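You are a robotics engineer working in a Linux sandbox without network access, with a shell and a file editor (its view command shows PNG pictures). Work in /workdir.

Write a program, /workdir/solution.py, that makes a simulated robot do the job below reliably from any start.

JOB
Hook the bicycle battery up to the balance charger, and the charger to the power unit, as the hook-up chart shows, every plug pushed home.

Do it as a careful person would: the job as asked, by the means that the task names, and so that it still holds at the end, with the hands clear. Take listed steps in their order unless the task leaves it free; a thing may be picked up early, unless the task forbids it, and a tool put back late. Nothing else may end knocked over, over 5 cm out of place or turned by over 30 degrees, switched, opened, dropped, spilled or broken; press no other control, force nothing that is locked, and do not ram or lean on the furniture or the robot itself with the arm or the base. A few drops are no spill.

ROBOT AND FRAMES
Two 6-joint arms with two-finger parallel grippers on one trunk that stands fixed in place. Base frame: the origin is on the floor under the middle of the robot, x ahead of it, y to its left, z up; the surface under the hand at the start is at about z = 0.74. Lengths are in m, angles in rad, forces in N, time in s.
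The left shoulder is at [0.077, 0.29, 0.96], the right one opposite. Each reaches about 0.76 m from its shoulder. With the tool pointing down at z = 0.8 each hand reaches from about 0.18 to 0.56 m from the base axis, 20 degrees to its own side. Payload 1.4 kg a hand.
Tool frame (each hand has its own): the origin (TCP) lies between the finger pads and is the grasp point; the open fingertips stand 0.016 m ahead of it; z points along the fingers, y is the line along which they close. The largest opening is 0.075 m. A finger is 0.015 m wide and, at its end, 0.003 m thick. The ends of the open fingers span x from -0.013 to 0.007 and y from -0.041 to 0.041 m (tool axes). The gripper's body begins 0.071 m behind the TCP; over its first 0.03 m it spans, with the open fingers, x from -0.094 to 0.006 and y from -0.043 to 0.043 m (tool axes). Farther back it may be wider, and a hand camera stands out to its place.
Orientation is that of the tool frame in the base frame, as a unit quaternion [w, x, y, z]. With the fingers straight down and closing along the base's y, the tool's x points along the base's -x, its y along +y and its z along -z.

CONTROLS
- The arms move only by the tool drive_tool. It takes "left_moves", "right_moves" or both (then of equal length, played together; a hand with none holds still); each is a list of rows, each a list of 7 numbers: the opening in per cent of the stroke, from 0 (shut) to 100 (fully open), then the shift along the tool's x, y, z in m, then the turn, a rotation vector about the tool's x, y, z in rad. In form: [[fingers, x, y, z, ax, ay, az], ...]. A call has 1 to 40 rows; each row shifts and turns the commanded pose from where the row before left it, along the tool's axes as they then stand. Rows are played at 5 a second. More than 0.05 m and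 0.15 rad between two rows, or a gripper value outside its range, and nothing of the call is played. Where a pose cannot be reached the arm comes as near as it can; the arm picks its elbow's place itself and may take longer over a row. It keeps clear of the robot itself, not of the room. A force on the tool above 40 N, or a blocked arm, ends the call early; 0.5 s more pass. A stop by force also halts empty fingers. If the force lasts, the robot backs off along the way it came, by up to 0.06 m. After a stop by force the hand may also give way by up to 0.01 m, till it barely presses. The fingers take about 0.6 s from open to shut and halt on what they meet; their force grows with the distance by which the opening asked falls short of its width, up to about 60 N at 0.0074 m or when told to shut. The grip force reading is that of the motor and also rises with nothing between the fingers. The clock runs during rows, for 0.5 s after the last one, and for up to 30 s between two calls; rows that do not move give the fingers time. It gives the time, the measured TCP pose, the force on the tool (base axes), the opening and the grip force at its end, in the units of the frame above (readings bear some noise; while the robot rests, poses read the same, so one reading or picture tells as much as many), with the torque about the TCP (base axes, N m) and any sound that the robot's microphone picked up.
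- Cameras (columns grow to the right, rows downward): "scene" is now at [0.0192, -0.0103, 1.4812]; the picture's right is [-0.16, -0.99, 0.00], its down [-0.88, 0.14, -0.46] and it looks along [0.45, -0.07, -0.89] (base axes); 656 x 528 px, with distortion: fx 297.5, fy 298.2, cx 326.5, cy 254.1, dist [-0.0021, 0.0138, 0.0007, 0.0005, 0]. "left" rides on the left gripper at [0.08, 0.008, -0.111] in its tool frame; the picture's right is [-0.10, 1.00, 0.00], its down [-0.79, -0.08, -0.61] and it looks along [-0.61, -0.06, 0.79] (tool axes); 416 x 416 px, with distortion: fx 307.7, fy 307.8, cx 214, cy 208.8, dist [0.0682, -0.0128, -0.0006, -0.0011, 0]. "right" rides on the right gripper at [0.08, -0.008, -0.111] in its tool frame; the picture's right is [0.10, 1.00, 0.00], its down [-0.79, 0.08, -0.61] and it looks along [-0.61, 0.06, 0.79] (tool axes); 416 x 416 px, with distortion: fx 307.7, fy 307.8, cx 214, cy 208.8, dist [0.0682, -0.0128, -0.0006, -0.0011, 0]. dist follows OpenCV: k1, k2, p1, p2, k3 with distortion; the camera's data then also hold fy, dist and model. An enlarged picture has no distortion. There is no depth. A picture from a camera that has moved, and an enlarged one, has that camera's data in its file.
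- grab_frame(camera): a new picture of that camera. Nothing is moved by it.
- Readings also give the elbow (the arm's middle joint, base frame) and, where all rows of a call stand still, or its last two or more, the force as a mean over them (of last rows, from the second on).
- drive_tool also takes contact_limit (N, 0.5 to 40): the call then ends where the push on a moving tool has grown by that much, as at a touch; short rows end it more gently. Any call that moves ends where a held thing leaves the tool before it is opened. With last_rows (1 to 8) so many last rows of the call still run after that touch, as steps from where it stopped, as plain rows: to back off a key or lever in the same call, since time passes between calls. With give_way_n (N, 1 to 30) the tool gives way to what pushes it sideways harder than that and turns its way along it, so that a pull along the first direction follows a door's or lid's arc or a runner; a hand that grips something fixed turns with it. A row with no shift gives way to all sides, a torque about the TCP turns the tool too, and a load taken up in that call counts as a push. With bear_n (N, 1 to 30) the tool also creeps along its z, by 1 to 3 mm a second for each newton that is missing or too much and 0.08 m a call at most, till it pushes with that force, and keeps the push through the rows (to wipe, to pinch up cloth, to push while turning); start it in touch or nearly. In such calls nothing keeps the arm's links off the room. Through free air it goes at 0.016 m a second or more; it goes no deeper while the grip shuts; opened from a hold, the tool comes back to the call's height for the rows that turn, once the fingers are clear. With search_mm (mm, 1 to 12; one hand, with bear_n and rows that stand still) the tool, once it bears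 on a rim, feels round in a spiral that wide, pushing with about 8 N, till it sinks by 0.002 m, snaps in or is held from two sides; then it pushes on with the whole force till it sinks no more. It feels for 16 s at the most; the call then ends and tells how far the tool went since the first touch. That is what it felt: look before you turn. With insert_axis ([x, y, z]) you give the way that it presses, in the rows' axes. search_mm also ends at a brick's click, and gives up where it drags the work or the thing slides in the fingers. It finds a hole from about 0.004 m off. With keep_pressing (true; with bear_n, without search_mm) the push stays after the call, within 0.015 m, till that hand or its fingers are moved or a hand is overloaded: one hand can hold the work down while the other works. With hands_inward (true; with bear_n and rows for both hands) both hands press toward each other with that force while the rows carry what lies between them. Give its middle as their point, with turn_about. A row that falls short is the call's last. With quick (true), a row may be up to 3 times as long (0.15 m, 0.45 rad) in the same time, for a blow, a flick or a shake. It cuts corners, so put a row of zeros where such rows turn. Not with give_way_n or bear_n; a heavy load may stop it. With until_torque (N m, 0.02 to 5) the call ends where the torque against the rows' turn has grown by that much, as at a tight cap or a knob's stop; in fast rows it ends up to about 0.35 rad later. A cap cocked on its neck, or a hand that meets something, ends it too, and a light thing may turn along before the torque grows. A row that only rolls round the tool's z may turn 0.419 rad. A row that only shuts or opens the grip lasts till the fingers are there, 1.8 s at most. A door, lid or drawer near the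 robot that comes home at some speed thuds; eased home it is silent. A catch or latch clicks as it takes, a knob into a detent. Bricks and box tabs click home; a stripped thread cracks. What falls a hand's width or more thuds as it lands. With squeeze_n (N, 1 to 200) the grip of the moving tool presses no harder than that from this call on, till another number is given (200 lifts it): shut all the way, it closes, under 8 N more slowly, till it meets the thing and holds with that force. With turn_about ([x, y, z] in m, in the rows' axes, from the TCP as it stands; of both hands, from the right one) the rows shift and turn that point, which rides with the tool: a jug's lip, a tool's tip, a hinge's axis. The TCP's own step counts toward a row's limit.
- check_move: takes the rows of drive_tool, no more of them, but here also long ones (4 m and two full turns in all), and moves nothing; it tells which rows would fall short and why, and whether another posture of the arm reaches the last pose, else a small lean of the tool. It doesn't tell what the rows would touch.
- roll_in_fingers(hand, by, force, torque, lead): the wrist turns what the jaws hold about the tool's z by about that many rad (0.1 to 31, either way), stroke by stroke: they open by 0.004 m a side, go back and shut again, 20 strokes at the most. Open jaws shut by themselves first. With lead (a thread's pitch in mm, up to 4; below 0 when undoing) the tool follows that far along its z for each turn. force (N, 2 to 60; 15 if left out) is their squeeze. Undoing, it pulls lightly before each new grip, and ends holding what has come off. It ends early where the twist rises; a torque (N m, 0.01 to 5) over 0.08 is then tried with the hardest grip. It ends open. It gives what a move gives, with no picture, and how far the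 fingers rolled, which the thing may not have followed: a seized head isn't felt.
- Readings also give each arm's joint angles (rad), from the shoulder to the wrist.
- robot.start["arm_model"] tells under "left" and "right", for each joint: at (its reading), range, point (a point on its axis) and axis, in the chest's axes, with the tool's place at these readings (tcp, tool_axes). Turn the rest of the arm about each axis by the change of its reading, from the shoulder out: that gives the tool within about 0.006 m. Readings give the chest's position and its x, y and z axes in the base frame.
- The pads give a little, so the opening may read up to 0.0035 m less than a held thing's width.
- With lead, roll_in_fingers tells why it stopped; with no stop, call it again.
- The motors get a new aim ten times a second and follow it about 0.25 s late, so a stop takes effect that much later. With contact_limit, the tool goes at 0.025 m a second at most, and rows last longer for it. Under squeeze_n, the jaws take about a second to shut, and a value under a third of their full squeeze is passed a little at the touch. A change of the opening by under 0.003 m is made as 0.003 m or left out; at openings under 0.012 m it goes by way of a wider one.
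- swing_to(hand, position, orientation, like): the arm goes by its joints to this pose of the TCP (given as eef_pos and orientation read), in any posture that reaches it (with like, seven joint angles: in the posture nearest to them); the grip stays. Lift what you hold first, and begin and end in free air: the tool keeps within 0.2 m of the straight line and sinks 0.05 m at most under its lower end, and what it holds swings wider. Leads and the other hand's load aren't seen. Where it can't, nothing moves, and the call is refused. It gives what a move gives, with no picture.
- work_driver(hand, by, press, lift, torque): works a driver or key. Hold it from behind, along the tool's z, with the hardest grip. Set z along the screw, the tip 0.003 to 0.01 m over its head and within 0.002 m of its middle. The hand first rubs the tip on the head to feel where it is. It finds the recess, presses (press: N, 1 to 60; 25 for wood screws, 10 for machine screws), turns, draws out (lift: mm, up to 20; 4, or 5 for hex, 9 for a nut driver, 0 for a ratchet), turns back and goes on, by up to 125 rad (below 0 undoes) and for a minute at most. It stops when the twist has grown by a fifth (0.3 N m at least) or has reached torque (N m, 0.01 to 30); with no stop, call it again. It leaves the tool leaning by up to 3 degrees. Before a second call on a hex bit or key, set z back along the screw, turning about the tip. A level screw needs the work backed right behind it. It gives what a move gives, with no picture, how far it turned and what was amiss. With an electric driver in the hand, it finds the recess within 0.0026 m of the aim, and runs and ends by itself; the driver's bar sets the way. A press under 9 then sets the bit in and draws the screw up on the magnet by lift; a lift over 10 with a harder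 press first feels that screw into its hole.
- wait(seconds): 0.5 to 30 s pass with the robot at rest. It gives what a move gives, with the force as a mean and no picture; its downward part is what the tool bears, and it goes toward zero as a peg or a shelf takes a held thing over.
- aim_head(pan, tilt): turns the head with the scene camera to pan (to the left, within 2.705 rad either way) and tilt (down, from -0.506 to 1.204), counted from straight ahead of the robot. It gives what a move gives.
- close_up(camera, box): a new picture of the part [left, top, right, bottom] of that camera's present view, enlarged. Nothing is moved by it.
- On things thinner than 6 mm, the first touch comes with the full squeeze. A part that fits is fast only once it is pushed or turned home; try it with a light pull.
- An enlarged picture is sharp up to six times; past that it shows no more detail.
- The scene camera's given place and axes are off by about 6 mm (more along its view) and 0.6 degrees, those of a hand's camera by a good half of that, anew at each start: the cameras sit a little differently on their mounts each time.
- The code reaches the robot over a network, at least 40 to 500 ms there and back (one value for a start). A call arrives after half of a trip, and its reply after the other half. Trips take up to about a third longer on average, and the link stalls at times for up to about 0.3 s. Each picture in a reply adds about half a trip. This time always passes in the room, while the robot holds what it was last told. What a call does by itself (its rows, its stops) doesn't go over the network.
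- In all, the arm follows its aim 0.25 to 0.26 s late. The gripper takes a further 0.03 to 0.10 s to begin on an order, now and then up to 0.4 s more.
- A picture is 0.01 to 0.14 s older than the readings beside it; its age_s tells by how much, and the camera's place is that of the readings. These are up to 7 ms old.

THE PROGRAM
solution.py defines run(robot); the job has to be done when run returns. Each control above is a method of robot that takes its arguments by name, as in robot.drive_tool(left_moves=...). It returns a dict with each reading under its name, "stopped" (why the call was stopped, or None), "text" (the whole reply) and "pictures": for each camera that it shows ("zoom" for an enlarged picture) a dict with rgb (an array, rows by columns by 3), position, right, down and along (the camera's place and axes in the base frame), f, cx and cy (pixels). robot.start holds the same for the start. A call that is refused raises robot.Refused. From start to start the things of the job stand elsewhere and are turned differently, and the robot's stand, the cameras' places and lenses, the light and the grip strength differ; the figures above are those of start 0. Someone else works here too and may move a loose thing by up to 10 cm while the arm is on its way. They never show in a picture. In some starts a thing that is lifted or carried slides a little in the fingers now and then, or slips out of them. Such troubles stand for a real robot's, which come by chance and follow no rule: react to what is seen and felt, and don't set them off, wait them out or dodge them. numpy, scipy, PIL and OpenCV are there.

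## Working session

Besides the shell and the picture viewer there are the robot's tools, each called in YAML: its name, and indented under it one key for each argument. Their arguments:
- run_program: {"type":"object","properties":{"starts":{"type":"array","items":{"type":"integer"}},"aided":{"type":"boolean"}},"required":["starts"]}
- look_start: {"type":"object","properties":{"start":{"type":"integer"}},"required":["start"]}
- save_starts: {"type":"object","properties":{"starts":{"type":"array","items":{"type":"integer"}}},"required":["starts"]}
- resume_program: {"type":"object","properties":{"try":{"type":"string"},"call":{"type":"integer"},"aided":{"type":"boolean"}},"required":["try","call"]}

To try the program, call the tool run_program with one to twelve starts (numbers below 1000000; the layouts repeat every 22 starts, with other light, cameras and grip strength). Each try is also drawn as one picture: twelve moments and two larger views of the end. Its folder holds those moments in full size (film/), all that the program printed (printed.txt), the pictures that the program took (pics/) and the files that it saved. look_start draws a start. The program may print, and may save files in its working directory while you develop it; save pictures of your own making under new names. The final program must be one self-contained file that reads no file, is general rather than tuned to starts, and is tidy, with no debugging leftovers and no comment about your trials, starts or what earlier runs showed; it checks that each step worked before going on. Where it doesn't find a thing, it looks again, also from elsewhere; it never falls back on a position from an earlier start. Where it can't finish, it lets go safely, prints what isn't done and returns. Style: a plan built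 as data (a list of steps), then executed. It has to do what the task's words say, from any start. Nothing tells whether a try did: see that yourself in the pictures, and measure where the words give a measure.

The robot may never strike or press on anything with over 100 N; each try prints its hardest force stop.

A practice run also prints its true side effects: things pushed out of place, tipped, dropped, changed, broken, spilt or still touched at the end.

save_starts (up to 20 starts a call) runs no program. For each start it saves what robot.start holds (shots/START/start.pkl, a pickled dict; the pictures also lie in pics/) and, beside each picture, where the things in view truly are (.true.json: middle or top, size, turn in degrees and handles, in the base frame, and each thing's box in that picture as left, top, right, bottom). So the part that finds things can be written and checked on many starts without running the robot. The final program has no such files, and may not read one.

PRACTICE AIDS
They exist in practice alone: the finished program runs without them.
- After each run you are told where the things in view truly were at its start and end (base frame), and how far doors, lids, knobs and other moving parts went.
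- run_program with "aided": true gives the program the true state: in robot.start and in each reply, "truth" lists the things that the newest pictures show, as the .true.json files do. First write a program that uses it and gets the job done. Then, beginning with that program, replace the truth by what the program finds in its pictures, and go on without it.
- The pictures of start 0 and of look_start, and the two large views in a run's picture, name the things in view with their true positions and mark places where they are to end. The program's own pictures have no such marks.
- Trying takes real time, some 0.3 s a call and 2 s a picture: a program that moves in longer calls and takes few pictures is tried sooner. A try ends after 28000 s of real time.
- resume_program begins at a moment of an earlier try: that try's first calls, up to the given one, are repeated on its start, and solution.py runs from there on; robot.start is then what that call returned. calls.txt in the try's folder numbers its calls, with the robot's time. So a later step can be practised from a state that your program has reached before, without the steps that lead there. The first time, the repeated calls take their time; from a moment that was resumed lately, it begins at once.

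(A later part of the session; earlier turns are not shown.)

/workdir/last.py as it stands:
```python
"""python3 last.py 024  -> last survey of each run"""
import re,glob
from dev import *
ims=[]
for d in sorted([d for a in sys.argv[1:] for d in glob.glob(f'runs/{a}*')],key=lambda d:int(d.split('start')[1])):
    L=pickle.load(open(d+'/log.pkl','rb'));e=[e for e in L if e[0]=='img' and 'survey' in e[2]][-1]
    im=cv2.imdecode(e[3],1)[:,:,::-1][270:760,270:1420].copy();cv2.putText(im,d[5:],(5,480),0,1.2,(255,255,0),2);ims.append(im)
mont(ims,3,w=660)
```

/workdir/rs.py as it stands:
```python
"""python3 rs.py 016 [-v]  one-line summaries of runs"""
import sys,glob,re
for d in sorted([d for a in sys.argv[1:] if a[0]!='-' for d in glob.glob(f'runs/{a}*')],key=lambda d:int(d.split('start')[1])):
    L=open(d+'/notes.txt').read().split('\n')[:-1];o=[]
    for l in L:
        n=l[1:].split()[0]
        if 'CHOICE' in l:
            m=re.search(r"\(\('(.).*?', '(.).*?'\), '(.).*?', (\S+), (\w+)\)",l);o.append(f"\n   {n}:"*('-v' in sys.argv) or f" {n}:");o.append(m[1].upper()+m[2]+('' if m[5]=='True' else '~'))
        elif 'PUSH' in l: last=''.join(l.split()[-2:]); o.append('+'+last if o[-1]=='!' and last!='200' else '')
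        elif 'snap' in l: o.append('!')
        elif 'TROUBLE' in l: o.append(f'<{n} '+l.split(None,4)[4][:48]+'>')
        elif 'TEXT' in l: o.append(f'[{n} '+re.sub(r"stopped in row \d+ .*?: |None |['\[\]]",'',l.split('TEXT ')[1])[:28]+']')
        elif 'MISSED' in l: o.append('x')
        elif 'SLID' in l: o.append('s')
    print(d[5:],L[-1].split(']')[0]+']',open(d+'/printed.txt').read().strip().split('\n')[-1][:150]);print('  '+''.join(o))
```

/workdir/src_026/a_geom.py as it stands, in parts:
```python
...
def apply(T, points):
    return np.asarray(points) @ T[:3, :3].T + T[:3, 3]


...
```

run_program:
  starts: [88,96,97,98,99,104,106,107,108,109,89,90]

```text
start 88: the program ran to its end; ended at 523 s after 396 calls; force stops 0; side effects: none; picture: runs/026_start88/film.png
truly, at the start (base frame, m): red lead middle [0.287, 0.139, 0.744]; red plug middle [0.371, 0.229, 0.746], turned -66.0 degrees; red plug middle [0.402, 0.144, 0.746], turned -64.0 degrees; black lead middle [0.295, 0.053, 0.745]; black plug middle [0.406, 0.089, 0.746], turned -96.0 degrees; black plug middle [0.403, -0.002, 0.746], turned -97.0 degrees; yellow lead middle [0.347, -0.05, 0.743]; yellow plug middle [0.464, -0.04, 0.746], turned -109.0 degrees; yellow plug middle [0.434, -0.129, 0.746], turned -109.0 degrees; white lead middle [0.345, -0.331, 0.743]; white plug middle [0.447, -0.272, 0.746], turned -83.0 degrees; white plug middle [0.457, -0.365, 0.746], turned -83.0 degrees; grey bicycle battery middle [0.54, -0.241, 0.78], turned -91.0 degrees; green power unit middle [0.555, 0.225, 0.775], turned -90.0 degrees; blue balance charger middle [0.555, -0.03, 0.761], turned -90.0 degrees; teal cell middle [0.315, 0.423, 0.755], turned -90.0 degrees
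truly, at the end (base frame, m): red lead middle [0.399, 0.149, 0.75]; red plug middle [0.5, 0.253, 0.761], turned -90.0 degrees; red plug middle [0.5, 0.051, 0.761], turned -90.0 degrees; black lead middle [0.398, 0.098, 0.751]; black plug middle [0.5, 0.197, 0.761], turned -90.0 degrees; black plug middle [0.499, -0.003, 0.761], turned -90.0 degrees; yellow lead middle [0.393, -0.134, 0.75]; yellow plug middle [0.497, -0.057, 0.761], turned -90.0 degrees; yellow plug middle [0.496, -0.216, 0.761], turned -90.0 degrees; white lead middle [0.393, -0.19, 0.752]; white plug middle [0.496, -0.111, 0.761], turned -90.0 degrees; white plug middle [0.496, -0.272, 0.761], turned -90.0 degrees; teal cell middle [0.315, 0.423, 0.755], turned -90.0 degrees; teal cell middle [0.315, 0.459, 0.755], turned -90.0 degrees; teal cell middle [0.315, 0.495, 0.755], turned -90.0 degrees; teal cell middle [0.315, 0.531, 0.755], turned -90.0 degrees
All eight plugs are home.

start 96: the program ran to its end; ended at 677 s after 431 calls; force stops 0; side effects: none; picture: runs/026_start96/film.png
truly, at the start (base frame, m): red lead middle [0.35, 0.187, 0.743]; red plug middle [0.448, 0.257, 0.746], turned -77.0 degrees; red plug middle [0.468, 0.166, 0.746], turned -77.0 degrees; black lead middle [0.4, 0.029, 0.743]; black plug middle [0.505, 0.086, 0.746], turned -85.0 degrees; black plug middle [0.514, -0.008, 0.746], turned -85.0 degrees; yellow lead middle [0.354, -0.116, 0.743]; yellow plug middle [0.462, -0.069, 0.746], turned -90.0 degrees; yellow plug middle [0.462, -0.163, 0.746], turned -90.0 degrees; white lead middle [0.396, -0.278, 0.743]; white plug middle [0.499, -0.223, 0.746], turned -86.0 degrees; white plug middle [0.506, -0.316, 0.746], turned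 -86.0 degrees; teal cell middle [0.365, 0.459, 0.755], turned -90.0 degrees; teal cell middle [0.365, 0.423, 0.755], turned -90.0 degrees; teal cell middle [0.365, 0.495, 0.755], turned -90.0 degrees; teal cell middle [0.365, 0.531, 0.755], turned -90.0 degrees
truly, at the end (base frame, m): red lead middle [0.445, 0.137, 0.751]; red plug middle [0.549, 0.221, 0.761], turned -90.0 degrees; red plug middle [0.55, 0.051, 0.761], turned -90.0 degrees; black lead middle [0.444, 0.079, 0.75]; black plug middle [0.55, 0.165, 0.761], turned -90.0 degrees; black plug middle [0.549, -0.003, 0.761], turned -90.0 degrees; yellow lead middle [0.446, -0.147, 0.75]; yellow plug middle [0.547, -0.057, 0.761], turned -90.0 degrees; yellow plug middle [0.547, -0.237, 0.761], turned -90.0 degrees; white lead middle [0.446, -0.202, 0.751]; white plug middle [0.546, -0.111, 0.761], turned -90.0 degrees; white plug middle [0.546, -0.293, 0.761], turned -91.0 degrees; teal cell middle [0.365, 0.423, 0.755], turned -90.0 degrees; teal cell middle [0.365, 0.459, 0.755], turned -90.0 degrees; teal cell middle [0.365, 0.495, 0.755], turned -90.0 degrees; teal cell middle [0.365, 0.531, 0.755], turned -90.0 degrees
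All eight plugs are home.

start 97: the program ran to its end; ended at 690 s after 448 calls; force stops 0; side effects: none; picture: runs/026_start97/film.png
truly, at the start (base frame, m): red lead middle [0.234, 0.196, 0.741]; red plug middle [0.323, 0.277, 0.746], turned -71.0 degrees; red plug middle [0.354, 0.188, 0.746], turned -71.0 degrees; black lead middle [0.335, 0.128, 0.743]; black plug middle [0.451, 0.171, 0.746], turned -98.0 degrees; black plug middle [0.438, 0.078, 0.746], turned -98.0 degrees; yellow lead middle [0.313, -0.102, 0.743]; yellow plug middle [0.408, -0.035, 0.746], turned -87.0 degrees; yellow plug middle [0.428, -0.128, 0.746], turned -79.0 degrees; white lead middle [0.273, -0.115, 0.744]; white plug middle [0.386, -0.084, 0.746], turned -98.0 degrees; white plug middle [0.372, -0.177, 0.746], turned -99.0 degrees; blue balance charger middle [0.545, 0.015, 0.761], turned -92.0 degrees; green power unit middle [0.551, 0.275, 0.775], turned -93.0 degrees; grey bicycle battery middle [0.544, -0.194, 0.78], turned -84.0 degrees; teal cell middle [0.315, 0.473, 0.755], turned -90.0 degrees
truly, at the end (base frame, m): red lead middle [0.4, 0.199, 0.75]; red plug middle [0.499, 0.301, 0.761], turned -90.0 degrees; red plug middle [0.499, 0.094, 0.761], turned -91.0 degrees; black lead middle [0.4, 0.136, 0.751]; black plug middle [0.499, 0.245, 0.761], turned -90.0 degrees; black plug middle [0.499, 0.04, 0.761], turned -90.0 degrees; yellow lead middle [0.392, -0.089, 0.75]; yellow plug middle [0.497, -0.014, 0.761], turned -90.0 degrees; yellow plug middle [0.497, -0.161, 0.761], turned -90.0 degrees; white lead middle [0.392, -0.142, 0.751]; white plug middle [0.496, -0.068, 0.761], turned -90.0 degrees; white plug middle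 [0.496, -0.217, 0.761], turned -91.0 degrees; teal cell middle [0.315, 0.473, 0.755], turned -90.0 degrees; teal cell middle [0.315, 0.509, 0.755], turned -90.0 degrees; teal cell middle [0.315, 0.545, 0.755], turned -90.0 degrees; cell rest middle [0.315, 0.545, 0.745], turned -90.0 degrees
All eight plugs are home.

start 98: the program ran to its end; ended at 687 s after 441 calls; force stops 0; side effects: none; picture: runs/026_start98/film.png
truly, at the start (base frame, m): red lead middle [0.255, 0.256, 0.743]; red plug middle [0.374, 0.238, 0.746], turned -122.0 degrees; red plug middle [0.324, 0.158, 0.746], turned -122.0 degrees; black lead middle [0.24, 0.056, 0.743]; black plug middle [0.346, 0.111, 0.746], turned -86.0 degrees; black plug middle [0.353, 0.017, 0.746], turned -86.0 degrees; yellow lead middle [0.264, -0.107, 0.747]; yellow plug middle [0.358, -0.044, 0.746], turned -95.0 degrees; yellow plug middle [0.349, -0.138, 0.746], turned -95.0 degrees; white lead middle [0.231, -0.222, 0.743]; white plug middle [0.295, -0.124, 0.746], turned -56.0 degrees; white plug middle [0.347, -0.202, 0.746], turned -56.0 degrees; green power unit middle [0.498, 0.223, 0.775], turned -92.0 degrees; blue balance charger middle [0.505, -0.03, 0.761], turned -90.0 degrees; grey bicycle battery middle [0.496, -0.238, 0.78], turned -91.0 degrees; teal cell middle [0.265, 0.423, 0.755], turned -90.0 degrees
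truly, at the end (base frame, m): red lead middle [0.348, 0.151, 0.751]; red plug middle [0.449, 0.249, 0.761], turned -90.0 degrees; red plug middle [0.449, 0.051, 0.761], turned -90.0 degrees; black lead middle [0.348, 0.095, 0.75]; black plug middle [0.449, 0.194, 0.761], turned -90.0 degrees; black plug middle [0.449, -0.003, 0.761], turned -90.0 degrees; yellow lead middle [0.36, -0.158, 0.754]; yellow plug middle [0.447, -0.057, 0.761], turned -90.0 degrees; yellow plug middle [0.447, -0.213, 0.761], turned -90.0 degrees; white lead middle [0.343, -0.192, 0.75]; white plug middle [0.446, -0.111, 0.761], turned -90.0 degrees; white plug middle [0.446, -0.268, 0.761], turned -91.0 degrees; teal cell middle [0.265, 0.423, 0.755], turned -90.0 degrees; teal cell middle [0.265, 0.459, 0.755], turned -90.0 degrees; teal cell middle [0.265, 0.495, 0.755], turned -90.0 degrees; teal cell middle [0.265, 0.531, 0.755], turned -90.0 degrees
All eight plugs are home.

start 99: the program ran to its end; ended at 618 s after 438 calls; force stops 1, the hardest at 40 N; side effects: none; picture: runs/026_start99/film.png
truly, at the start (base frame, m): red lead middle [0.286, 0.297, 0.743]; red plug middle [0.4, 0.336, 0.746], turned -94.0 degrees; red plug middle [0.392, 0.242, 0.746], turned -94.0 degrees; black lead middle [0.292, 0.111, 0.743]; black plug middle [0.391, 0.177, 0.746], turned -79.0 degrees; black plug middle [0.409, 0.085, 0.746], turned -79.0 degrees; yellow lead middle [0.317, -0.022, 0.743]; yellow plug middle [0.423, 0.019, 0.746], turned -88.0 degrees; yellow plug middle [0.427, -0.075, 0.746], turned -88.0 degrees; white lead middle [0.258, -0.112, 0.742]; white plug middle [0.373, -0.089, 0.746], turned -102.0 degrees; white plug middle [0.352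, -0.181, 0.746], turned -102.0 degrees; grey bicycle battery middle [0.555, -0.185, 0.78], turned -90.0 degrees; blue balance charger middle [0.555, 0.07, 0.761], turned -90.0 degrees; green power unit middle [0.543, 0.325, 0.775], turned -90.0 degrees; teal cell middle [0.315, 0.523, 0.755], turned -90.0 degrees
truly, at the end (base frame, m): red lead middle [0.399, 0.253, 0.751]; red plug middle [0.5, 0.352, 0.761], turned -90.0 degrees; red plug middle [0.5, 0.151, 0.761], turned -90.0 degrees; black lead middle [0.398, 0.195, 0.75]; black plug middle [0.5, 0.296, 0.761], turned -90.0 degrees; black plug middle [0.499, 0.097, 0.761], turned -90.0 degrees; yellow lead middle [0.399, -0.052, 0.751]; yellow plug middle [0.497, 0.043, 0.761], turned -90.0 degrees; yellow plug middle [0.497, -0.157, 0.761], turned -90.0 degrees; white lead middle [0.399, -0.113, 0.75]; white plug middle [0.496, -0.011, 0.761], turned -90.0 degrees; white plug middle [0.496, -0.213, 0.761], turned -91.0 degrees; teal cell middle [0.315, 0.523, 0.755], turned -90.0 degrees; teal cell middle [0.315, 0.559, 0.755], turned -90.0 degrees; teal cell middle [0.315, 0.595, 0.755], turned -90.0 degrees; cell rest middle [0.315, 0.595, 0.745], turned -90.0 degrees
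shift_plug: stopped in row 1 (right hand): the force on the tool passed its limit at 40 N (the readings are from after the stop); the commanded pose is now the measured one
All eight plugs are home.

start 104: the program ran to its end; ended at 656 s after 444 calls; force stops 0; side effects: none; picture: runs/026_start104/film.png
truly, at the start (base frame, m): red lead middle [0.332, 0.278, 0.743]; red plug middle [0.439, 0.332, 0.746], turned -87.0 degrees; black lead middle [0.3, 0.091, 0.743]; black plug middle [0.405, 0.15, 0.746], turned -83.0 degrees; black plug middle [0.415, 0.057, 0.746], turned -83.0 degrees; yellow lead middle [0.304, -0.09, 0.744]; yellow plug middle [0.376, 0.003, 0.746], turned -61.0 degrees; yellow plug middle [0.422, -0.079, 0.746], turned -61.0 degrees; white lead middle [0.303, -0.171, 0.744]; white plug middle [0.419, -0.184, 0.746], turned -120.0 degrees; white plug middle [0.371, -0.266, 0.746], turned -120.0 degrees; grey bicycle battery middle [0.535, -0.224, 0.78], turned -93.0 degrees; blue balance charger middle [0.548, 0.023, 0.761], turned -92.0 degrees; green power unit middle [0.55, 0.266, 0.775], turned -90.0 degrees
truly, at the end (base frame, m): red lead middle [0.397, 0.201, 0.75]; red plug middle [0.499, 0.294, 0.761], turned -90.0 degrees; red plug middle [0.499, 0.104, 0.761], turned -90.0 degrees; black lead middle [0.397, 0.143, 0.751]; black plug middle [0.5, 0.238, 0.761], turned -90.0 degrees; black plug middle [0.499, 0.05, 0.761], turned -90.0 degrees; yellow lead middle [0.397, -0.101, 0.751]; yellow plug middle [0.497, -0.005, 0.761], turned -90.0 degrees; yellow plug middle [0.497, -0.198, 0.761], turned -90.0 degrees; white lead middle [0.397, -0.159, 0.749]; white plug middle [0.496, -0.059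, 0.761], turned -90.0 degrees; white plug middle [0.496, -0.254, 0.761], turned -93.0 degrees; teal cell middle [0.315, 0.473, 0.755], turned -90.0 degrees; teal cell middle [0.315, 0.509, 0.755], turned -90.0 degrees; teal cell middle [0.315, 0.545, 0.755], turned -90.0 degrees; cell rest middle [0.315, 0.545, 0.745], turned -90.0 degrees
All eight plugs are home.

start 106: the program ran to its end; ended at 558 s after 427 calls; force stops 0; side effects: none; picture: runs/026_start106/film.png
truly, at the start (base frame, m): red lead middle [0.344, 0.385, 0.743]; red plug middle [0.463, 0.369, 0.746], turned -121.0 degrees; red plug middle [0.415, 0.289, 0.746], turned -121.0 degrees; black lead middle [0.385, 0.171, 0.743]; black plug middle [0.491, 0.227, 0.746], turned -85.0 degrees; black plug middle [0.499, 0.134, 0.746], turned -85.0 degrees; yellow lead middle [0.385, 0.015, 0.743]; yellow plug middle [0.477, 0.089, 0.746], turned -71.0 degrees; yellow plug middle [0.5, 0.0, 0.746], turned -75.0 degrees; white lead middle [0.371, -0.098, 0.743]; white plug middle [0.474, -0.058, 0.746], turned -95.0 degrees; white plug middle [0.483, -0.146, 0.746], turned -97.0 degrees; green power unit middle [0.595, 0.369, 0.775], turned -91.0 degrees; teal cell middle [0.365, 0.573, 0.755], turned -90.0 degrees; torch middle [0.596, -0.477, 1.119], turned 0.0 degrees; blue balance charger middle [0.6, 0.105, 0.761], turned -93.0 degrees
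truly, at the end (base frame, m): red lead middle [0.45, 0.292, 0.751]; red plug middle [0.549, 0.395, 0.761], turned -90.0 degrees; red plug middle [0.549, 0.185, 0.761], turned -90.0 degrees; black lead middle [0.45, 0.234, 0.75]; black plug middle [0.549, 0.339, 0.761], turned -90.0 degrees; black plug middle [0.549, 0.131, 0.761], turned -90.0 degrees; yellow lead middle [0.448, -0.019, 0.751]; yellow plug middle [0.547, 0.077, 0.761], turned -90.0 degrees; yellow plug middle [0.547, -0.117, 0.761], turned -90.0 degrees; white lead middle [0.448, -0.075, 0.75]; white plug middle [0.546, 0.023, 0.761], turned -90.0 degrees; white plug middle [0.546, -0.173, 0.761], turned -91.0 degrees; teal cell middle [0.365, 0.573, 0.755], turned -90.0 degrees; teal cell middle [0.365, 0.609, 0.755], turned -90.0 degrees; teal cell middle [0.365, 0.645, 0.755], turned -90.0 degrees; cell rest middle [0.365, 0.645, 0.745], turned -90.0 degrees
All eight plugs are home.

start 107: the program ran to its end; ended at 544 s after 396 calls; force stops 0; side effects: none; picture: runs/026_start107/film.png
truly, at the start (base frame, m): red lead middle [0.35, 0.367, 0.743]; red plug middle [0.464, 0.404, 0.746], turned -95.0 degrees; red plug middle [0.455, 0.31, 0.746], turned -95.0 degrees; black lead middle [0.414, 0.243, 0.743]; black plug middle [0.529, 0.275, 0.746], turned -98.0 degrees; black plug middle [0.517, 0.182, 0.746], turned -98.0 degrees; yellow lead middle [0.376, 0.081, 0.743]; yellow plug middle [0.485, 0.124, 0.746], turned -92.0 degrees; yellow plug middle [0.482, 0.03, 0.746], turned -92.0 degrees; white lead middle [0.332, -0.081, 0.743]; white plug middle [0.399, 0.015, 0.746], turned -58.0 degrees; white plug middle [0.448, -0.065, 0.746], turned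 -58.0 degrees; grey bicycle battery middle [0.583, -0.11, 0.78], turned -92.0 degrees; green power unit middle [0.591, 0.379, 0.775], turned -90.0 degrees; teal cell middle [0.365, 0.573, 0.755], turned -90.0 degrees; teal cell middle [0.365, 0.609, 0.755], turned -90.0 degrees
truly, at the end (base frame, m): red lead middle [0.45, 0.305, 0.751]; red plug middle [0.55, 0.406, 0.761], turned -90.0 degrees; red plug middle [0.55, 0.201, 0.761], turned -90.0 degrees; black lead middle [0.449, 0.247, 0.75]; black plug middle [0.55, 0.35, 0.761], turned -90.0 degrees; black plug middle [0.55, 0.147, 0.761], turned -90.0 degrees; yellow lead middle [0.445, 0.004, 0.751]; yellow plug middle [0.547, 0.093, 0.761], turned -90.0 degrees; yellow plug middle [0.546, -0.084, 0.762], turned -90.0 degrees; white lead middle [0.445, -0.054, 0.75]; white plug middle [0.546, 0.039, 0.761], turned -90.0 degrees; white plug middle [0.545, -0.14, 0.761], turned -92.0 degrees; teal cell middle [0.365, 0.573, 0.755], turned -90.0 degrees; teal cell middle [0.365, 0.609, 0.755], turned -90.0 degrees; teal cell middle [0.365, 0.645, 0.755], turned -90.0 degrees; cell rest middle [0.365, 0.645, 0.745], turned -90.0 degrees
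All eight plugs are home.

start 108: the program ran to its end; ended at 564 s after 442 calls; force stops 0; side effects: none; picture: runs/026_start108/film.png
truly, at the start (base frame, m): red lead middle [0.321, 0.218, 0.743]; red plug middle [0.438, 0.243, 0.746], turned -101.0 degrees; red plug middle [0.42, 0.151, 0.746], turned -101.0 degrees; black lead middle [0.404, 0.047, 0.743]; black plug middle [0.512, 0.098, 0.746], turned -88.0 degrees; black plug middle [0.516, 0.004, 0.746], turned -88.0 degrees; yellow lead middle [0.384, -0.09, 0.743]; yellow plug middle [0.5, -0.067, 0.746], turned -103.0 degrees; yellow plug middle [0.479, -0.159, 0.746], turned -103.0 degrees; white lead middle [0.332, -0.313, 0.743]; white plug middle [0.417, -0.233, 0.746], turned -70.0 degrees; white plug middle [0.449, -0.321, 0.746], turned -70.0 degrees; green power unit middle [0.597, 0.211, 0.775], turned -89.0 degrees; grey bicycle battery middle [0.595, -0.257, 0.78], turned -96.0 degrees; blue balance charger middle [0.605, -0.03, 0.761], turned -90.0 degrees; teal cell middle [0.365, 0.423, 0.755], turned -90.0 degrees
truly, at the end (base frame, m): red lead middle [0.447, 0.147, 0.751]; red plug middle [0.55, 0.24, 0.761], turned -90.0 degrees; red plug middle [0.55, 0.051, 0.761], turned -90.0 degrees; black lead middle [0.447, 0.088, 0.749]; black plug middle [0.55, 0.184, 0.761], turned -90.0 degrees; black plug middle [0.549, -0.003, 0.761], turned -90.0 degrees; yellow lead middle [0.445, -0.148, 0.75]; yellow plug middle [0.547, -0.057, 0.761], turned -90.0 degrees; yellow plug middle [0.547, -0.234, 0.761], turned -90.0 degrees; white lead middle [0.444, -0.199, 0.752]; white plug middle [0.546, -0.111, 0.761], turned -90.0 degrees; white plug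 middle [0.545, -0.29, 0.761], turned -93.0 degrees; teal cell middle [0.365, 0.423, 0.755], turned -90.0 degrees; teal cell middle [0.365, 0.459, 0.755], turned -90.0 degrees; teal cell middle [0.365, 0.495, 0.755], turned -90.0 degrees; cell rest middle [0.365, 0.495, 0.745], turned -90.0 degrees
All eight plugs are home.

start 109: the program ran to its end; ended at 619 s after 445 calls; force stops 0; side effects: none; picture: runs/026_start109/film.png
truly, at the start (base frame, m): red lead middle [0.316, 0.312, 0.743]; red plug middle [0.421, 0.37, 0.746], turned -84.0 degrees; red plug middle [0.43, 0.277, 0.746], turned -84.0 degrees; black lead middle [0.34, 0.171, 0.743]; black plug middle [0.457, 0.196, 0.746], turned -101.0 degrees; black plug middle [0.439, 0.104, 0.746], turned -101.0 degrees; yellow lead middle [0.366, -0.025, 0.745]; yellow plug middle [0.462, 0.045, 0.746], turned -76.0 degrees; yellow plug middle [0.48, -0.048, 0.746], turned -79.0 degrees; white lead middle [0.357, -0.132, 0.744]; white plug middle [0.467, -0.122, 0.746], turned -111.0 degrees; white plug middle [0.447, -0.218, 0.746], turned -112.0 degrees; grey bicycle battery middle [0.59, -0.188, 0.78], turned -91.0 degrees; blue balance charger middle [0.6, 0.066, 0.761], turned -93.0 degrees; green power unit middle [0.6, 0.326, 0.775], turned -88.0 degrees; teal cell middle [0.365, 0.523, 0.755], turned -90.0 degrees
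truly, at the end (base frame, m): red lead middle [0.45, 0.253, 0.75]; red plug middle [0.549, 0.356, 0.761], turned -90.0 degrees; red plug middle [0.549, 0.146, 0.761], turned -91.0 degrees; black lead middle [0.45, 0.195, 0.751]; black plug middle [0.549, 0.3, 0.761], turned -90.0 degrees; black plug middle [0.549, 0.092, 0.761], turned -90.0 degrees; yellow lead middle [0.448, -0.062, 0.751]; yellow plug middle [0.547, 0.038, 0.761], turned -90.0 degrees; yellow plug middle [0.547, -0.161, 0.761], turned -90.0 degrees; white lead middle [0.449, -0.119, 0.75]; white plug middle [0.546, -0.016, 0.761], turned -90.0 degrees; white plug middle [0.546, -0.217, 0.761], turned -91.0 degrees; teal cell middle [0.365, 0.523, 0.755], turned -90.0 degrees; teal cell middle [0.365, 0.559, 0.755], turned -90.0 degrees; teal cell middle [0.365, 0.595, 0.755], turned -90.0 degrees; cell rest middle [0.365, 0.595, 0.745], turned -90.0 degrees
All eight plugs are home.

start 89: the program ran to its end; ended at 675 s after 437 calls; force stops 0; side effects: none; picture: runs/026_start89/film.png
truly, at the start (base frame, m): red lead middle [0.305, 0.249, 0.743]; red plug middle [0.419, 0.285, 0.746], turned -96.0 degrees; red plug middle [0.409, 0.191, 0.746], turned -96.0 degrees; black lead middle [0.297, 0.068, 0.743]; black plug middle [0.407, 0.117, 0.746], turned -89.0 degrees; black plug middle [0.408, 0.023, 0.746], turned -89.0 degrees; yellow lead middle [0.274, -0.084, 0.743]; yellow plug middle [0.382, -0.038, 0.746], turned -91.0 degrees; yellow plug middle [0.381, -0.132, 0.746], turned -91.0 degrees; white lead middle [0.347, -0.252, 0.743]; white plug middle [0.451, -0.199, 0.746], turned -87.0 degrees; white plug middle [0.456, -0.293, 0.746], turned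 -87.0 degrees; grey bicycle battery middle [0.554, -0.233, 0.78], turned -88.0 degrees; blue balance charger middle [0.544, -0.018, 0.761], turned -89.0 degrees; green power unit middle [0.555, 0.225, 0.775], turned -90.0 degrees; teal cell middle [0.315, 0.423, 0.755], turned -90.0 degrees
truly, at the end (base frame, m): red lead middle [0.397, 0.16, 0.75]; red plug middle [0.5, 0.253, 0.761], turned -90.0 degrees; red plug middle [0.5, 0.064, 0.761], turned -90.0 degrees; black lead middle [0.397, 0.102, 0.751]; black plug middle [0.5, 0.197, 0.761], turned -90.0 degrees; black plug middle [0.499, 0.01, 0.761], turned -90.0 degrees; yellow lead middle [0.393, -0.122, 0.75]; yellow plug middle [0.497, -0.045, 0.761], turned -90.0 degrees; yellow plug middle [0.497, -0.204, 0.761], turned -90.0 degrees; white lead middle [0.393, -0.179, 0.751]; white plug middle [0.496, -0.098, 0.761], turned -90.0 degrees; white plug middle [0.496, -0.259, 0.761], turned -91.0 degrees; teal cell middle [0.315, 0.423, 0.755], turned -90.0 degrees; teal cell middle [0.315, 0.459, 0.755], turned -90.0 degrees; teal cell middle [0.315, 0.495, 0.755], turned -90.0 degrees; cell rest middle [0.315, 0.495, 0.745], turned -90.0 degrees
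All eight plugs are home.

start 90: the program ran to its end; ended at 965 s after 566 calls; force stops 1, the hardest at 40 N; side effects: none; picture: runs/026_start90/film.png
truly, at the start (base frame, m): red lead middle [0.243, 0.167, 0.742]; red plug middle [0.34, 0.237, 0.746], turned -77.0 degrees; red plug middle [0.361, 0.146, 0.746], turned -77.0 degrees; black lead middle [0.318, 0.01, 0.744]; black plug middle [0.4, 0.098, 0.746], turned -66.0 degrees; black plug middle [0.437, 0.012, 0.746], turned -67.0 degrees; yellow lead middle [0.332, -0.08, 0.744]; yellow plug middle [0.45, -0.07, 0.746], turned -107.0 degrees; yellow plug middle [0.419, -0.159, 0.746], turned -110.0 degrees; white lead middle [0.303, -0.293, 0.743]; white plug middle [0.412, -0.249, 0.746], turned -92.0 degrees; white plug middle [0.409, -0.343, 0.746], turned -92.0 degrees; grey bicycle battery middle [0.55, -0.267, 0.78], turned -93.0 degrees; green power unit middle [0.543, 0.211, 0.775], turned -90.0 degrees; blue balance charger middle [0.547, -0.022, 0.761], turned -94.0 degrees; teal cell middle [0.315, 0.423, 0.755], turned -90.0 degrees
truly, at the end (base frame, m): red lead middle [0.396, 0.149, 0.751]; red plug middle [0.5, 0.239, 0.761], turned -90.0 degrees; red plug middle [0.499, 0.056, 0.761], turned -91.0 degrees; black lead middle [0.396, 0.09, 0.75]; black plug middle [0.5, 0.183, 0.761], turned -90.0 degrees; black plug middle [0.499, 0.002, 0.761], turned -90.0 degrees; yellow lead middle [0.397, -0.147, 0.75]; yellow plug middle [0.497, -0.052, 0.761], turned -90.0 degrees; yellow plug middle [0.497, -0.241, 0.761], turned -90.0 degrees; white lead middle [0.397, -0.202, 0.751]; white plug middle [0.496, -0.106, 0.761], turned -90.0 degrees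; white plug middle [0.496, -0.298, 0.761], turned -91.0 degrees; teal cell middle [0.315, 0.423, 0.755], turned -90.0 degrees; teal cell middle [0.315, 0.459, 0.755], turned -90.0 degrees; teal cell middle [0.315, 0.495, 0.755], turned -90.0 degrees; teal cell middle [0.315, 0.531, 0.755], turned -90.0 degrees
shift_plug: stopped in row 1 (right hand): the force on the tool passed its limit at 40 N (the readings are from after the stop); the commanded pose is now the measured one
All eight plugs are home.
```

```bash
cd /workdir; python3 rs.py 026; python3 last.py 026; grep -B8 -A3 TROUBLE runs/026_start99/notes.txt runs/026_start90/notes.txt -h | cut -c1-220
```

```text
026_start88 [396 522] All eight plugs are home.
   26:Cr~ 48:Bys!+140 89:Cy! 131:Cws! 174:Bw!+140 217:Cb! 261:Cr!+202 306:Pb! 352:Pr!+202
026_start89 [437 674] All eight plugs are home.
   26:Bw! 68:Cy! 111:By~ 133:Cws! 174:By! 215:Cbx!+202 282:Pr!+202 327:Cr~ 348:Pb!+202 393:Cr!+202
026_start90 [566 963] All eight plugs are home.
   26:Cb~ 48:By~ 70:Cy~ 91:Bw[101 the force on the tool passed]<101 stopped in row 1 (right hand): the force on the > 110:Bw!+140 152:Cw~ 172:Bys! 214:Cb~ 236:Cy! 280:Cws! 321:Cb!+202 370:Pr~ 391:Pr!+202 436:Cr~ 457:Pb~ 479:Cr!+202 523:Pb!+202
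026_start96 [431 676] All eight plugs are home.
   28:Bw! 74:Cyxs! 150:Cw~ 170:Bys! 213:Cws! 256:Cb! 299:Pr! 342:Cr!+202 387:Pb!+202
026_start97 [448 689] All eight plugs are home.
   26:Cy! 71:Cws! 113:Bw! 154:Bys! 201:Pb~ 221:Cr~ 242:Cb!+202 287:Pb! 339:Pr~ 361:Pr!+202 406:Cr!
026_start98 [441 685] All eight plugs are home.
   30:Bw!+140 74:By~ 94:Cws! 136:Cy! 178:By! 222:Cb!+202 269:Pr! 312:Cr~ 332:Pb~ 352:Cr!+202 397:Pb!+202
026_start99 [438 617] All eight plugs are home.
   26:By[34 the force on the tool passed]<34 stopped in row 1 (right hand): the force on the > 44:Bw~ 65:Bw! 107:By! 148:Cw! 189:Cy! 234:Cb!+223 283:Pr!+202 330:Pb~ 352:Cr!+202 395:Pbs!+202
026_start104 [444 655] All eight plugs are home.
   26:Cw~ 47:Bw! 93:Cy! 136:By~ 158:Cw! 200:Bys!+140 244:Cb!+202 291:Pr!+202 337:Cr~ 358:Pbs!+202 403:Cr!
026_start106 [427 557] All eight plugs are home.
   28:Cy! 71:Bw! 114:Bys! 157:Cws! 201:Cbx!+202 271:Pr! 314:Cr!+202 360:Pb~ 382:Pbs!+202
026_start107 [396 544] All eight plugs are home.
   26:Bw! 69:By~ 91:Cy! 134:Cws! 176:Bys!+140 220:Cb!+202 263:Pr!+140 304:Cr!+202 352:Pb!+202
026_start108 [442 564] All eight plugs are home.
   28:By! 70:Bw!+140 113:Cw~ 135:Cy! 178:Cws! 221:Cbxx!+202 312:Pr! 354:Cr!+202 400:Pb!
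026_start109 [445 618] All eight plugs are home.
   26:Cw~ 48:Cws! 92:Bw!+140 136:Cy! 181:Bys!+140 225:Cb! 267:Pr!+202 311:Cr~ 333:Pb~ 355:Pb!+202 402:Cr!+202
[25 40] efforts [('by', 0.11), ('cy', 1.08), ('bw', 0.14), ('cw', 4.86)]
[26 40] check every row is in reach
[26 40] CHOICE (('battery', 'yellow'), 'right', 0, True) tilt 38.00 cost 0.50 space 19.55 [422.86 -72.  ] 1.98 -> [ 491.93 -151.31]
[28 54] plug 0.99 [ 0.29 -0.58 -2.04 -0.15  0.46  0.82]
[30 55] plug 0.94 [ 0.13 -1.58 -0.66  0.04 -0.06 -0.11]
[33 59] plug 0.88 [-0.95  0.11 -1.7   0.02 -0.39  0.16]
[33 59] grasp miss [-0.79 -0.65  0.22 -0.22  0.7  -0.06]
[34 60]    TEXT stopped in row 1 (right hand): the force on the tool passed its limit at 40 N (the readings are from after the stop); the commanded pose is now the measured one []
[34 60] TROUBLE shift_plug stopped in row 1 (right hand): the force on the tool passed its limit at 40 N (the readings are from after the stop); the commanded pose is now the measured one
[42 68] fits charger [0.99 0.07 0.99 0.07 0.99 0.07 0.99 0.07 0.99 0.07 0.99 0.07 0.99 0.07]
[42 68] survey charger 0.98 [514.52  73.42] 0.55 {}
[42 68] fits power unit [1.   0.33 1.   0.33 1.   0.33 1.   0.33 1.   0.33 1.   0.33 1.   0.33]
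--
[91 172] CHOICE (('battery', 'white'), 'right', 0, True) tilt 38.00 cost 0.46 space 74.83 [ 393.7  -339.65] -2.52 -> [ 474.16 -287.49]
[93 188] plug 0.99 [ 1.91 -7.34 -0.45 -0.1   0.07  0.52]
[95 191]    settle [-1.46  1.69 -0.63]
[96 192]    settle [0.81 0.52 0.53]
[97 192] plug 0.94 [-1.13 -0.17 -0.3   0.04  0.01  0.04]
[100 197] plug 0.88 [-0.77  0.69 -1.72 -0.1   0.03  0.14]
[100 197] grasp miss [-0.63 -0.18 -0.12  0.02  0.04 -0.15]
[101 199]    TEXT stopped in row 1 (right hand): the force on the tool passed its limit at 40 N (the readings are from after the stop); the commanded pose is now the measured one []
[101 199] TROUBLE shift_plug stopped in row 1 (right hand): the force on the tool passed its limit at 40 N (the readings are from after the stop); the commanded pose is now the measured one
[109 207] fits charger [ 0.98 -0.01  0.98 -0.01  0.98 -0.01  0.98 -0.01  0.98 -0.01  0.98 -0.01  0.98 -0.01]
[109 207] survey charger 0.98 [488.87 -14.01] -3.80 {}
[109 207] fits power unit [0.97 0.22 0.97 0.22 0.97 0.22 0.97 0.22 0.97 0.22 0.97 0.22 0.97 0.22]
```

View /workdir/v/a.png

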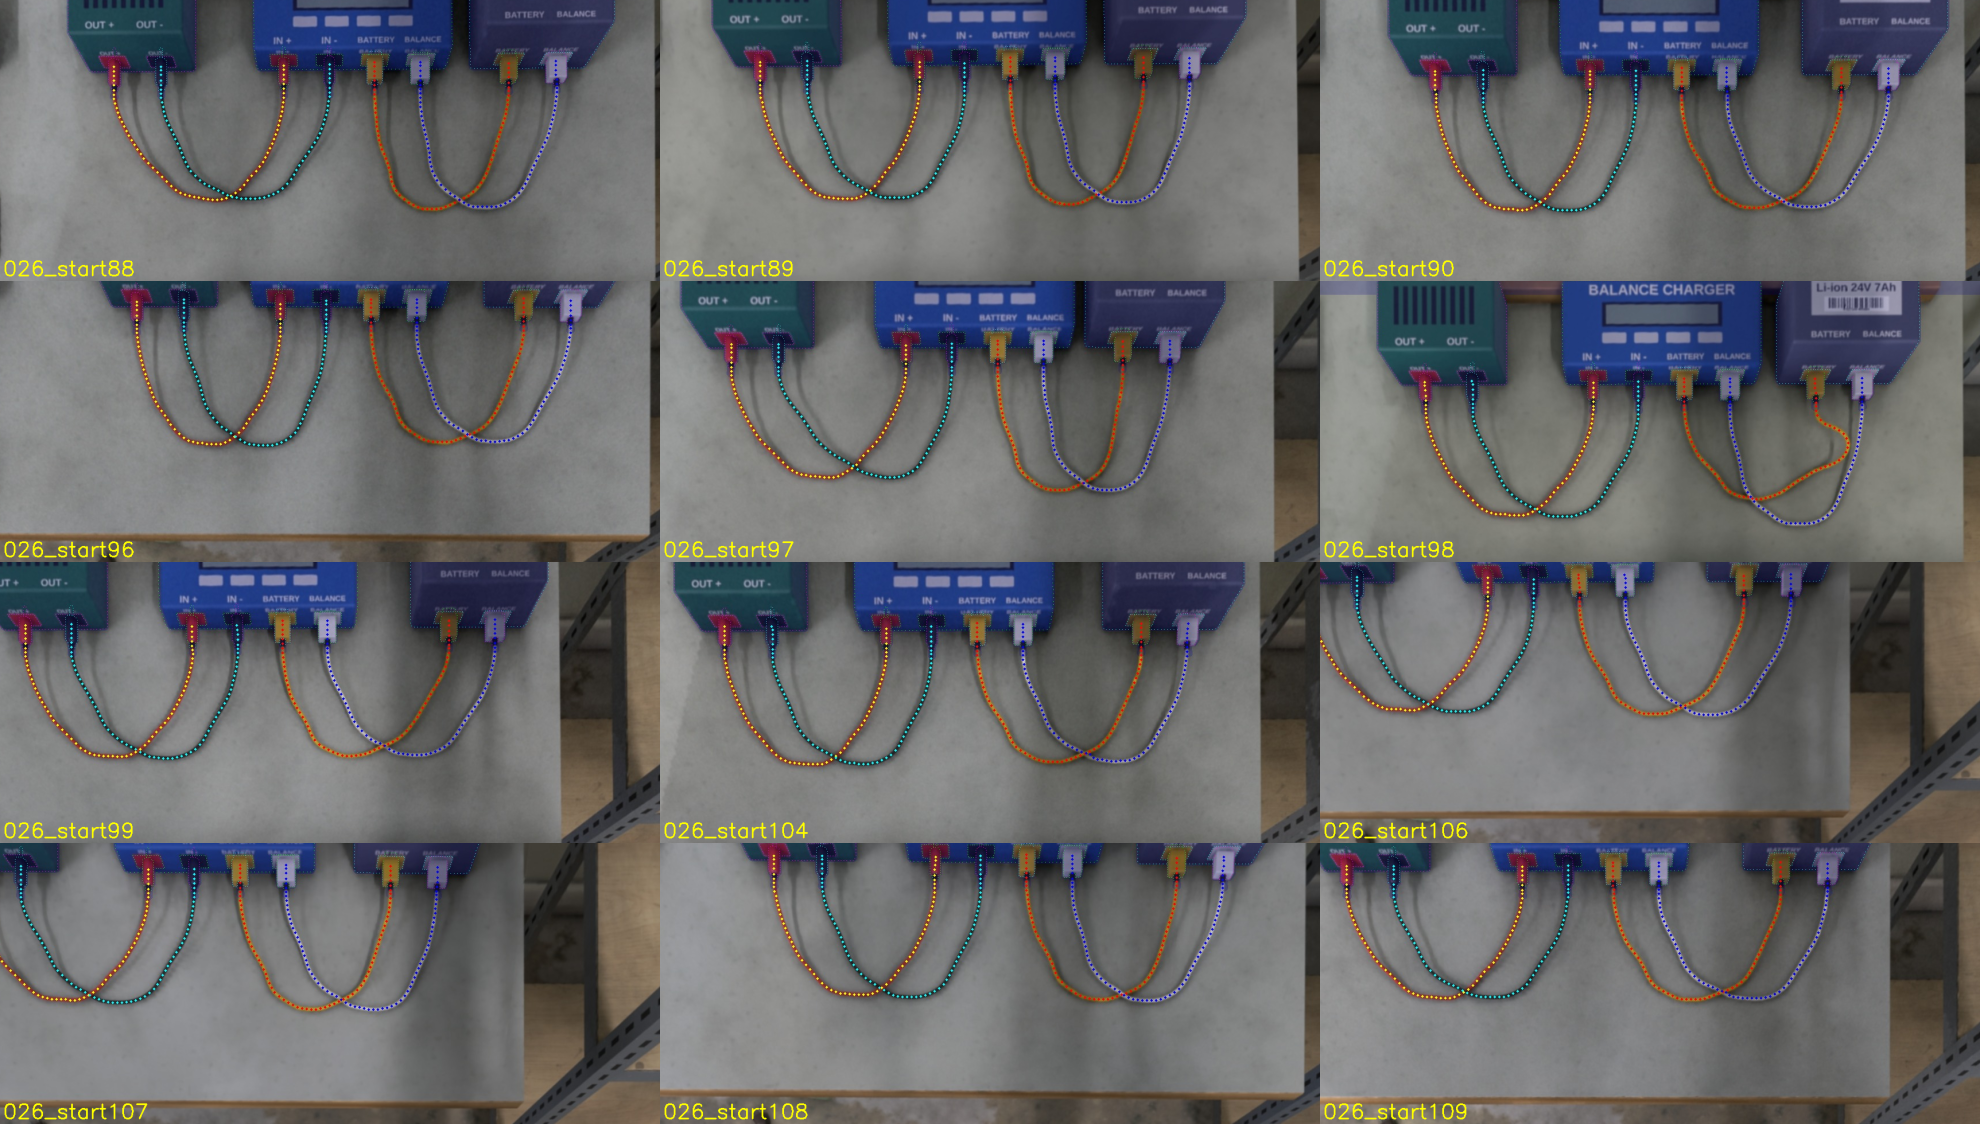

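```bash
cd /workdir && cat > cl.py <<'E'
import pickle,glob,sys,numpy as np
np.set_printoptions(precision=1,suppress=True,linewidth=200)
R=[]
for d in sorted(sum([glob.glob(f'runs/{a}*') for a in sys.argv[1:]],[])):
    L=[e for e in pickle.load(open(d+'/log.pkl','rb')) if e[0]=='drive']
    for a,b,c in zip(L,L[1:],L[2:]):
        s=b[1]
        if b[5]==2 and a[1]==s and a[6][s+'_finger_force']<8 and (b[6]['stopped'] or b[6][s+'_finger_force']>20):
            tilt=np.degrees(np.arccos(-b[3][2,2]))
            R.append((round(tilt/2.5)*2.5,s,d[5:],np.array(a[6][s+'_ft_force']),np.array(b[6][s+'_ft_force']),a[6][s+'_finger_gap']*1e3,b[6][s+'_finger_gap']*1e3,b[6][s+'_finger_force'],(b[3]-a[3])[:3,3]*1e3,b[6]['stopped']))
for r in R:
    if r[-1]: print(*r[:-1])
import collections
G=collections.defaultdict(list)
for r in R: G[r[0],r[1],round(r[6]/3)*3].append(np.r_[r[3],r[4],r[8]])
for k,v in sorted(G.items()):
    v=np.array(v)
    if len(v)>2: print(k,len(v),v.mean(0),'max',abs(v[:,3:6]-v[:,:3]).max(0))
E
python3 cl.py 024 025 026
```

```text
35.0 left 024_start48 [-3.  -0.8  7.2] [0.6 0.3 1.4] 23.8 18.0 5.4 [-0.2  0.2  0.6]
37.5 right 026_start90 [-3.7  0.4  8.4] [0.9 0.  1.1] 32.9 25.0 0.1 [ 0.8 -1.6  1.3]
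37.5 right 026_start99 [-1.8 -1.1  7. ] [-1.1 -0.3  0.8] 30.099999999999998 17.0 58.0 [1.2 0.  1.4]
(27.5, 'left', 12) 14 [-3.1  1.7  7.8 -2.7  1.5  7.5  0.1 -1.4 -0. ] max [1.9 1.3 2. ]
(27.5, 'left', 18) 7 [-1.1  0.5  5.7 -0.8  0.2  5.8 -0.2  0.1  0. ] max [1.9 1.6 1.1]
(27.5, 'right', 18) 4 [-2.4 -0.8  6.  -2.  -1.5  5.8  0.2 -0.4  0.1] max [1.3 1.  1.7]
(27.5, 'right', 21) 11 [-2.2 -0.8  7.3 -2.5 -0.6  6.7  0.2  0.1  0. ] max [1.5 1.5 2. ]
(30.0, 'left', 9) 11 [-3.1  1.3  8.5 -2.9  0.9  7.8  0.5 -0.6 -0. ] max [2.7 2.8 3.5]
(30.0, 'left', 12) 90 [-2.2  0.8  7.9 -1.8  0.7  6.6  0.3 -0.3  0. ] max [4.6 3.  6.5]
(30.0, 'left', 18) 21 [-1.2  1.   6.1 -1.1  0.6  5.2  0.4 -0.4  0. ] max [2.4 2.4 2.6]
(30.0, 'left', 21) 3 [-0.2  0.9  4.9 -0.2  1.1  4.5  0.6 -0.5 -0.2] max [1.2 1.5 1. ]
(30.0, 'right', 12) 6 [-1.8 -1.4  6.7 -1.7 -1.4  5.9  0.2 -0.1 -0. ] max [1.9 1.1 2. ]
(30.0, 'right', 18) 37 [-1.8 -0.7  6.9 -1.5 -1.1  6.2  0.2 -0.2  0. ] max [4.2 2.9 3.5]
(30.0, 'right', 21) 40 [-1.8 -0.3  7.3 -1.6 -0.3  6.3  0.3 -0.1 -0. ] max [2.  1.9 3.3]
(35.0, 'left', 9) 7 [-1.5 -0.2  7.4 -1.3 -0.1  6.4  0.3 -0.1 -0. ] max [1.8 1.5 2.5]
(35.0, 'left', 12) 64 [-3.1  0.3  8.7 -2.4  0.5  7.2  0.2  0.4 -0. ] max [3.1 2.3 6.4]
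(35.0, 'right', 18) 3 [-1.9  0.1  5.7 -2.6 -1.3  6.2  0.4  0.1 -0. ] max [1.4 2.4 2.4]
(37.5, 'right', 18) 35 [-2.3 -0.8  7.2 -2.  -0.9  5.9  0.2 -0.1  0.1] max [2.8 1.8 6.2]
(37.5, 'right', 21) 36 [-3.1 -0.2  9.1 -2.6 -0.2  7.3  0.3 -0.2  0. ] max [3.8 2.3 5.5]
```

```bash
cd /workdir && sed -n 30,37p runs/026_start99/calls.txt | cut -c1-200; sed -n 99,103p runs/026_start90/calls.txt | cut -c1-200; cat > solution.py <<'E'
def run(robot):
    r = robot.drive_tool(right_moves=[[0]*7]*2)
    print(r["stopped"], r["right_finger_gap"], r["right_finger_force"], r["right_ft_force"], r["time_s"]-robot.start["time_s"], robot.start["right_eef_pos"], r["right_eef_pos"])
E
```

```text
30 55.4 s close_up
31 57.1 s drive_tool
32 59.1 s drive_tool
33 59.1 s close_up
34 60.2 s drive_tool
35 61.2 s drive_tool
36 62.5 s drive_tool
37 64.3 s drive_tool
99 197.1 s drive_tool
100 197.5 s close_up
101 198.8 s drive_tool
102 200.2 s drive_tool
103 201.5 s drive_tool
```

resume_program:
  try: "026_start99"
  call: 33

```text
start 99: the program ran to its end; ended at 60 s after 1 calls; force stops 0; side effects: bc yellow lead b is still touched; picture: runs/027_start99/film.png
truly, at the start (base frame, m): red lead middle [0.286, 0.297, 0.743]; red plug middle [0.4, 0.336, 0.746], turned -94.0 degrees; red plug middle [0.392, 0.242, 0.746], turned -94.0 degrees; black lead middle [0.292, 0.111, 0.743]; black plug middle [0.391, 0.177, 0.746], turned -79.0 degrees; black plug middle [0.409, 0.085, 0.746], turned -79.0 degrees; yellow lead middle [0.317, -0.022, 0.743]; yellow plug middle [0.423, 0.019, 0.746], turned -88.0 degrees; yellow plug middle [0.427, -0.075, 0.746], turned -88.0 degrees; white lead middle [0.258, -0.112, 0.742]; white plug middle [0.373, -0.089, 0.746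], turned -102.0 degrees; white plug middle [0.352, -0.181, 0.746], turned -102.0 degrees; grey bicycle battery middle [0.555, -0.185, 0.78], turned -90.0 degrees; blue balance charger middle [0.555, 0.07, 0.761], turned -90.0 degrees; green power unit middle [0.543, 0.325, 0.775], turned -90.0 degrees; teal cell middle [0.315, 0.523, 0.755], turned -90.0 degrees
truly, at the end (base frame, m): red lead middle [0.286, 0.297, 0.743]; red plug middle [0.4, 0.336, 0.746], turned -94.0 degrees; red plug middle [0.392, 0.242, 0.746], turned -94.0 degrees; black lead middle [0.292, 0.111, 0.743]; black plug middle [0.391, 0.177, 0.746], turned -79.0 degrees; black plug middle [0.409, 0.085, 0.746], turned -79.0 degrees; yellow lead middle [0.317, -0.022, 0.743]; yellow plug middle [0.423, 0.019, 0.746], turned -88.0 degrees; yellow plug middle [0.427, -0.077, 0.746], turned -87.0 degrees; white lead middle [0.258, -0.112, 0.742]; white plug middle [0.373, -0.089, 0.746], turned -102.0 degrees; white plug middle [0.352, -0.181, 0.746], turned -102.0 degrees; grey bicycle battery middle [0.555, -0.185, 0.78], turned -90.0 degrees; blue balance charger middle [0.555, 0.07, 0.761], turned -90.0 degrees; teal cell middle [0.315, 0.523, 0.755], turned -90.0 degrees; teal cell middle [0.315, 0.559, 0.755], turned -90.0 degrees
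None 0.0167 58.2 [-3.9, -1.5, 7.8] 1.2999999999999972 [0.4048, -0.0686, 0.7633] [0.405, -0.0691, 0.7632]
```

```bash
cd /workdir && cat > solution.py <<'E'
import numpy as np
from scipy.spatial.transform import Rotation
def run(robot):
    q=robot.start["right_orientation"];down=Rotation.from_quat([*q[1:],q[0]]).inv().apply([0,0,-1])
    for sq in (None, 100):
      for lim in (30,20,20,12,12,6,6):
        kw=dict(squeeze_n=sq) if sq else {}
        t=robot.drive_tool(right_moves=[[40,0,0,0,0,0,0]]*2,**kw)
        r = robot.drive_tool(right_moves=[[0,*(down*1e-4),0,0,0]]*2+[[0,*(down*-1e-4),0,0,0]]*2,contact_limit=lim,**kw)
        print(sq,lim,t["stopped"] and t["stopped"][30:90],r["stopped"] and r["stopped"][11:110], r["right_finger_gap"], r["right_finger_force"], r["right_ft_force"], round(r["time_s"]-t["time_s"],1))
        if r["stopped"] or t["stopped"]: robot.drive_tool(right_moves=[[40,*(down*3e-3),0,0,0]]*6)
    for sq in (200,100,200,100):
        t=robot.drive_tool(right_moves=[[40,0,0,0,0,0,0]]*2,squeeze_n=sq)
        r=robot.drive_tool(right_moves=[[0,0,0,0,0,0,0]]*2,squeeze_n=sq)
        print(sq,r["stopped"],r["right_finger_gap"], r["right_finger_force"], round(r["time_s"]-t["time_s"],1))
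E
```

```text
(no output)
```

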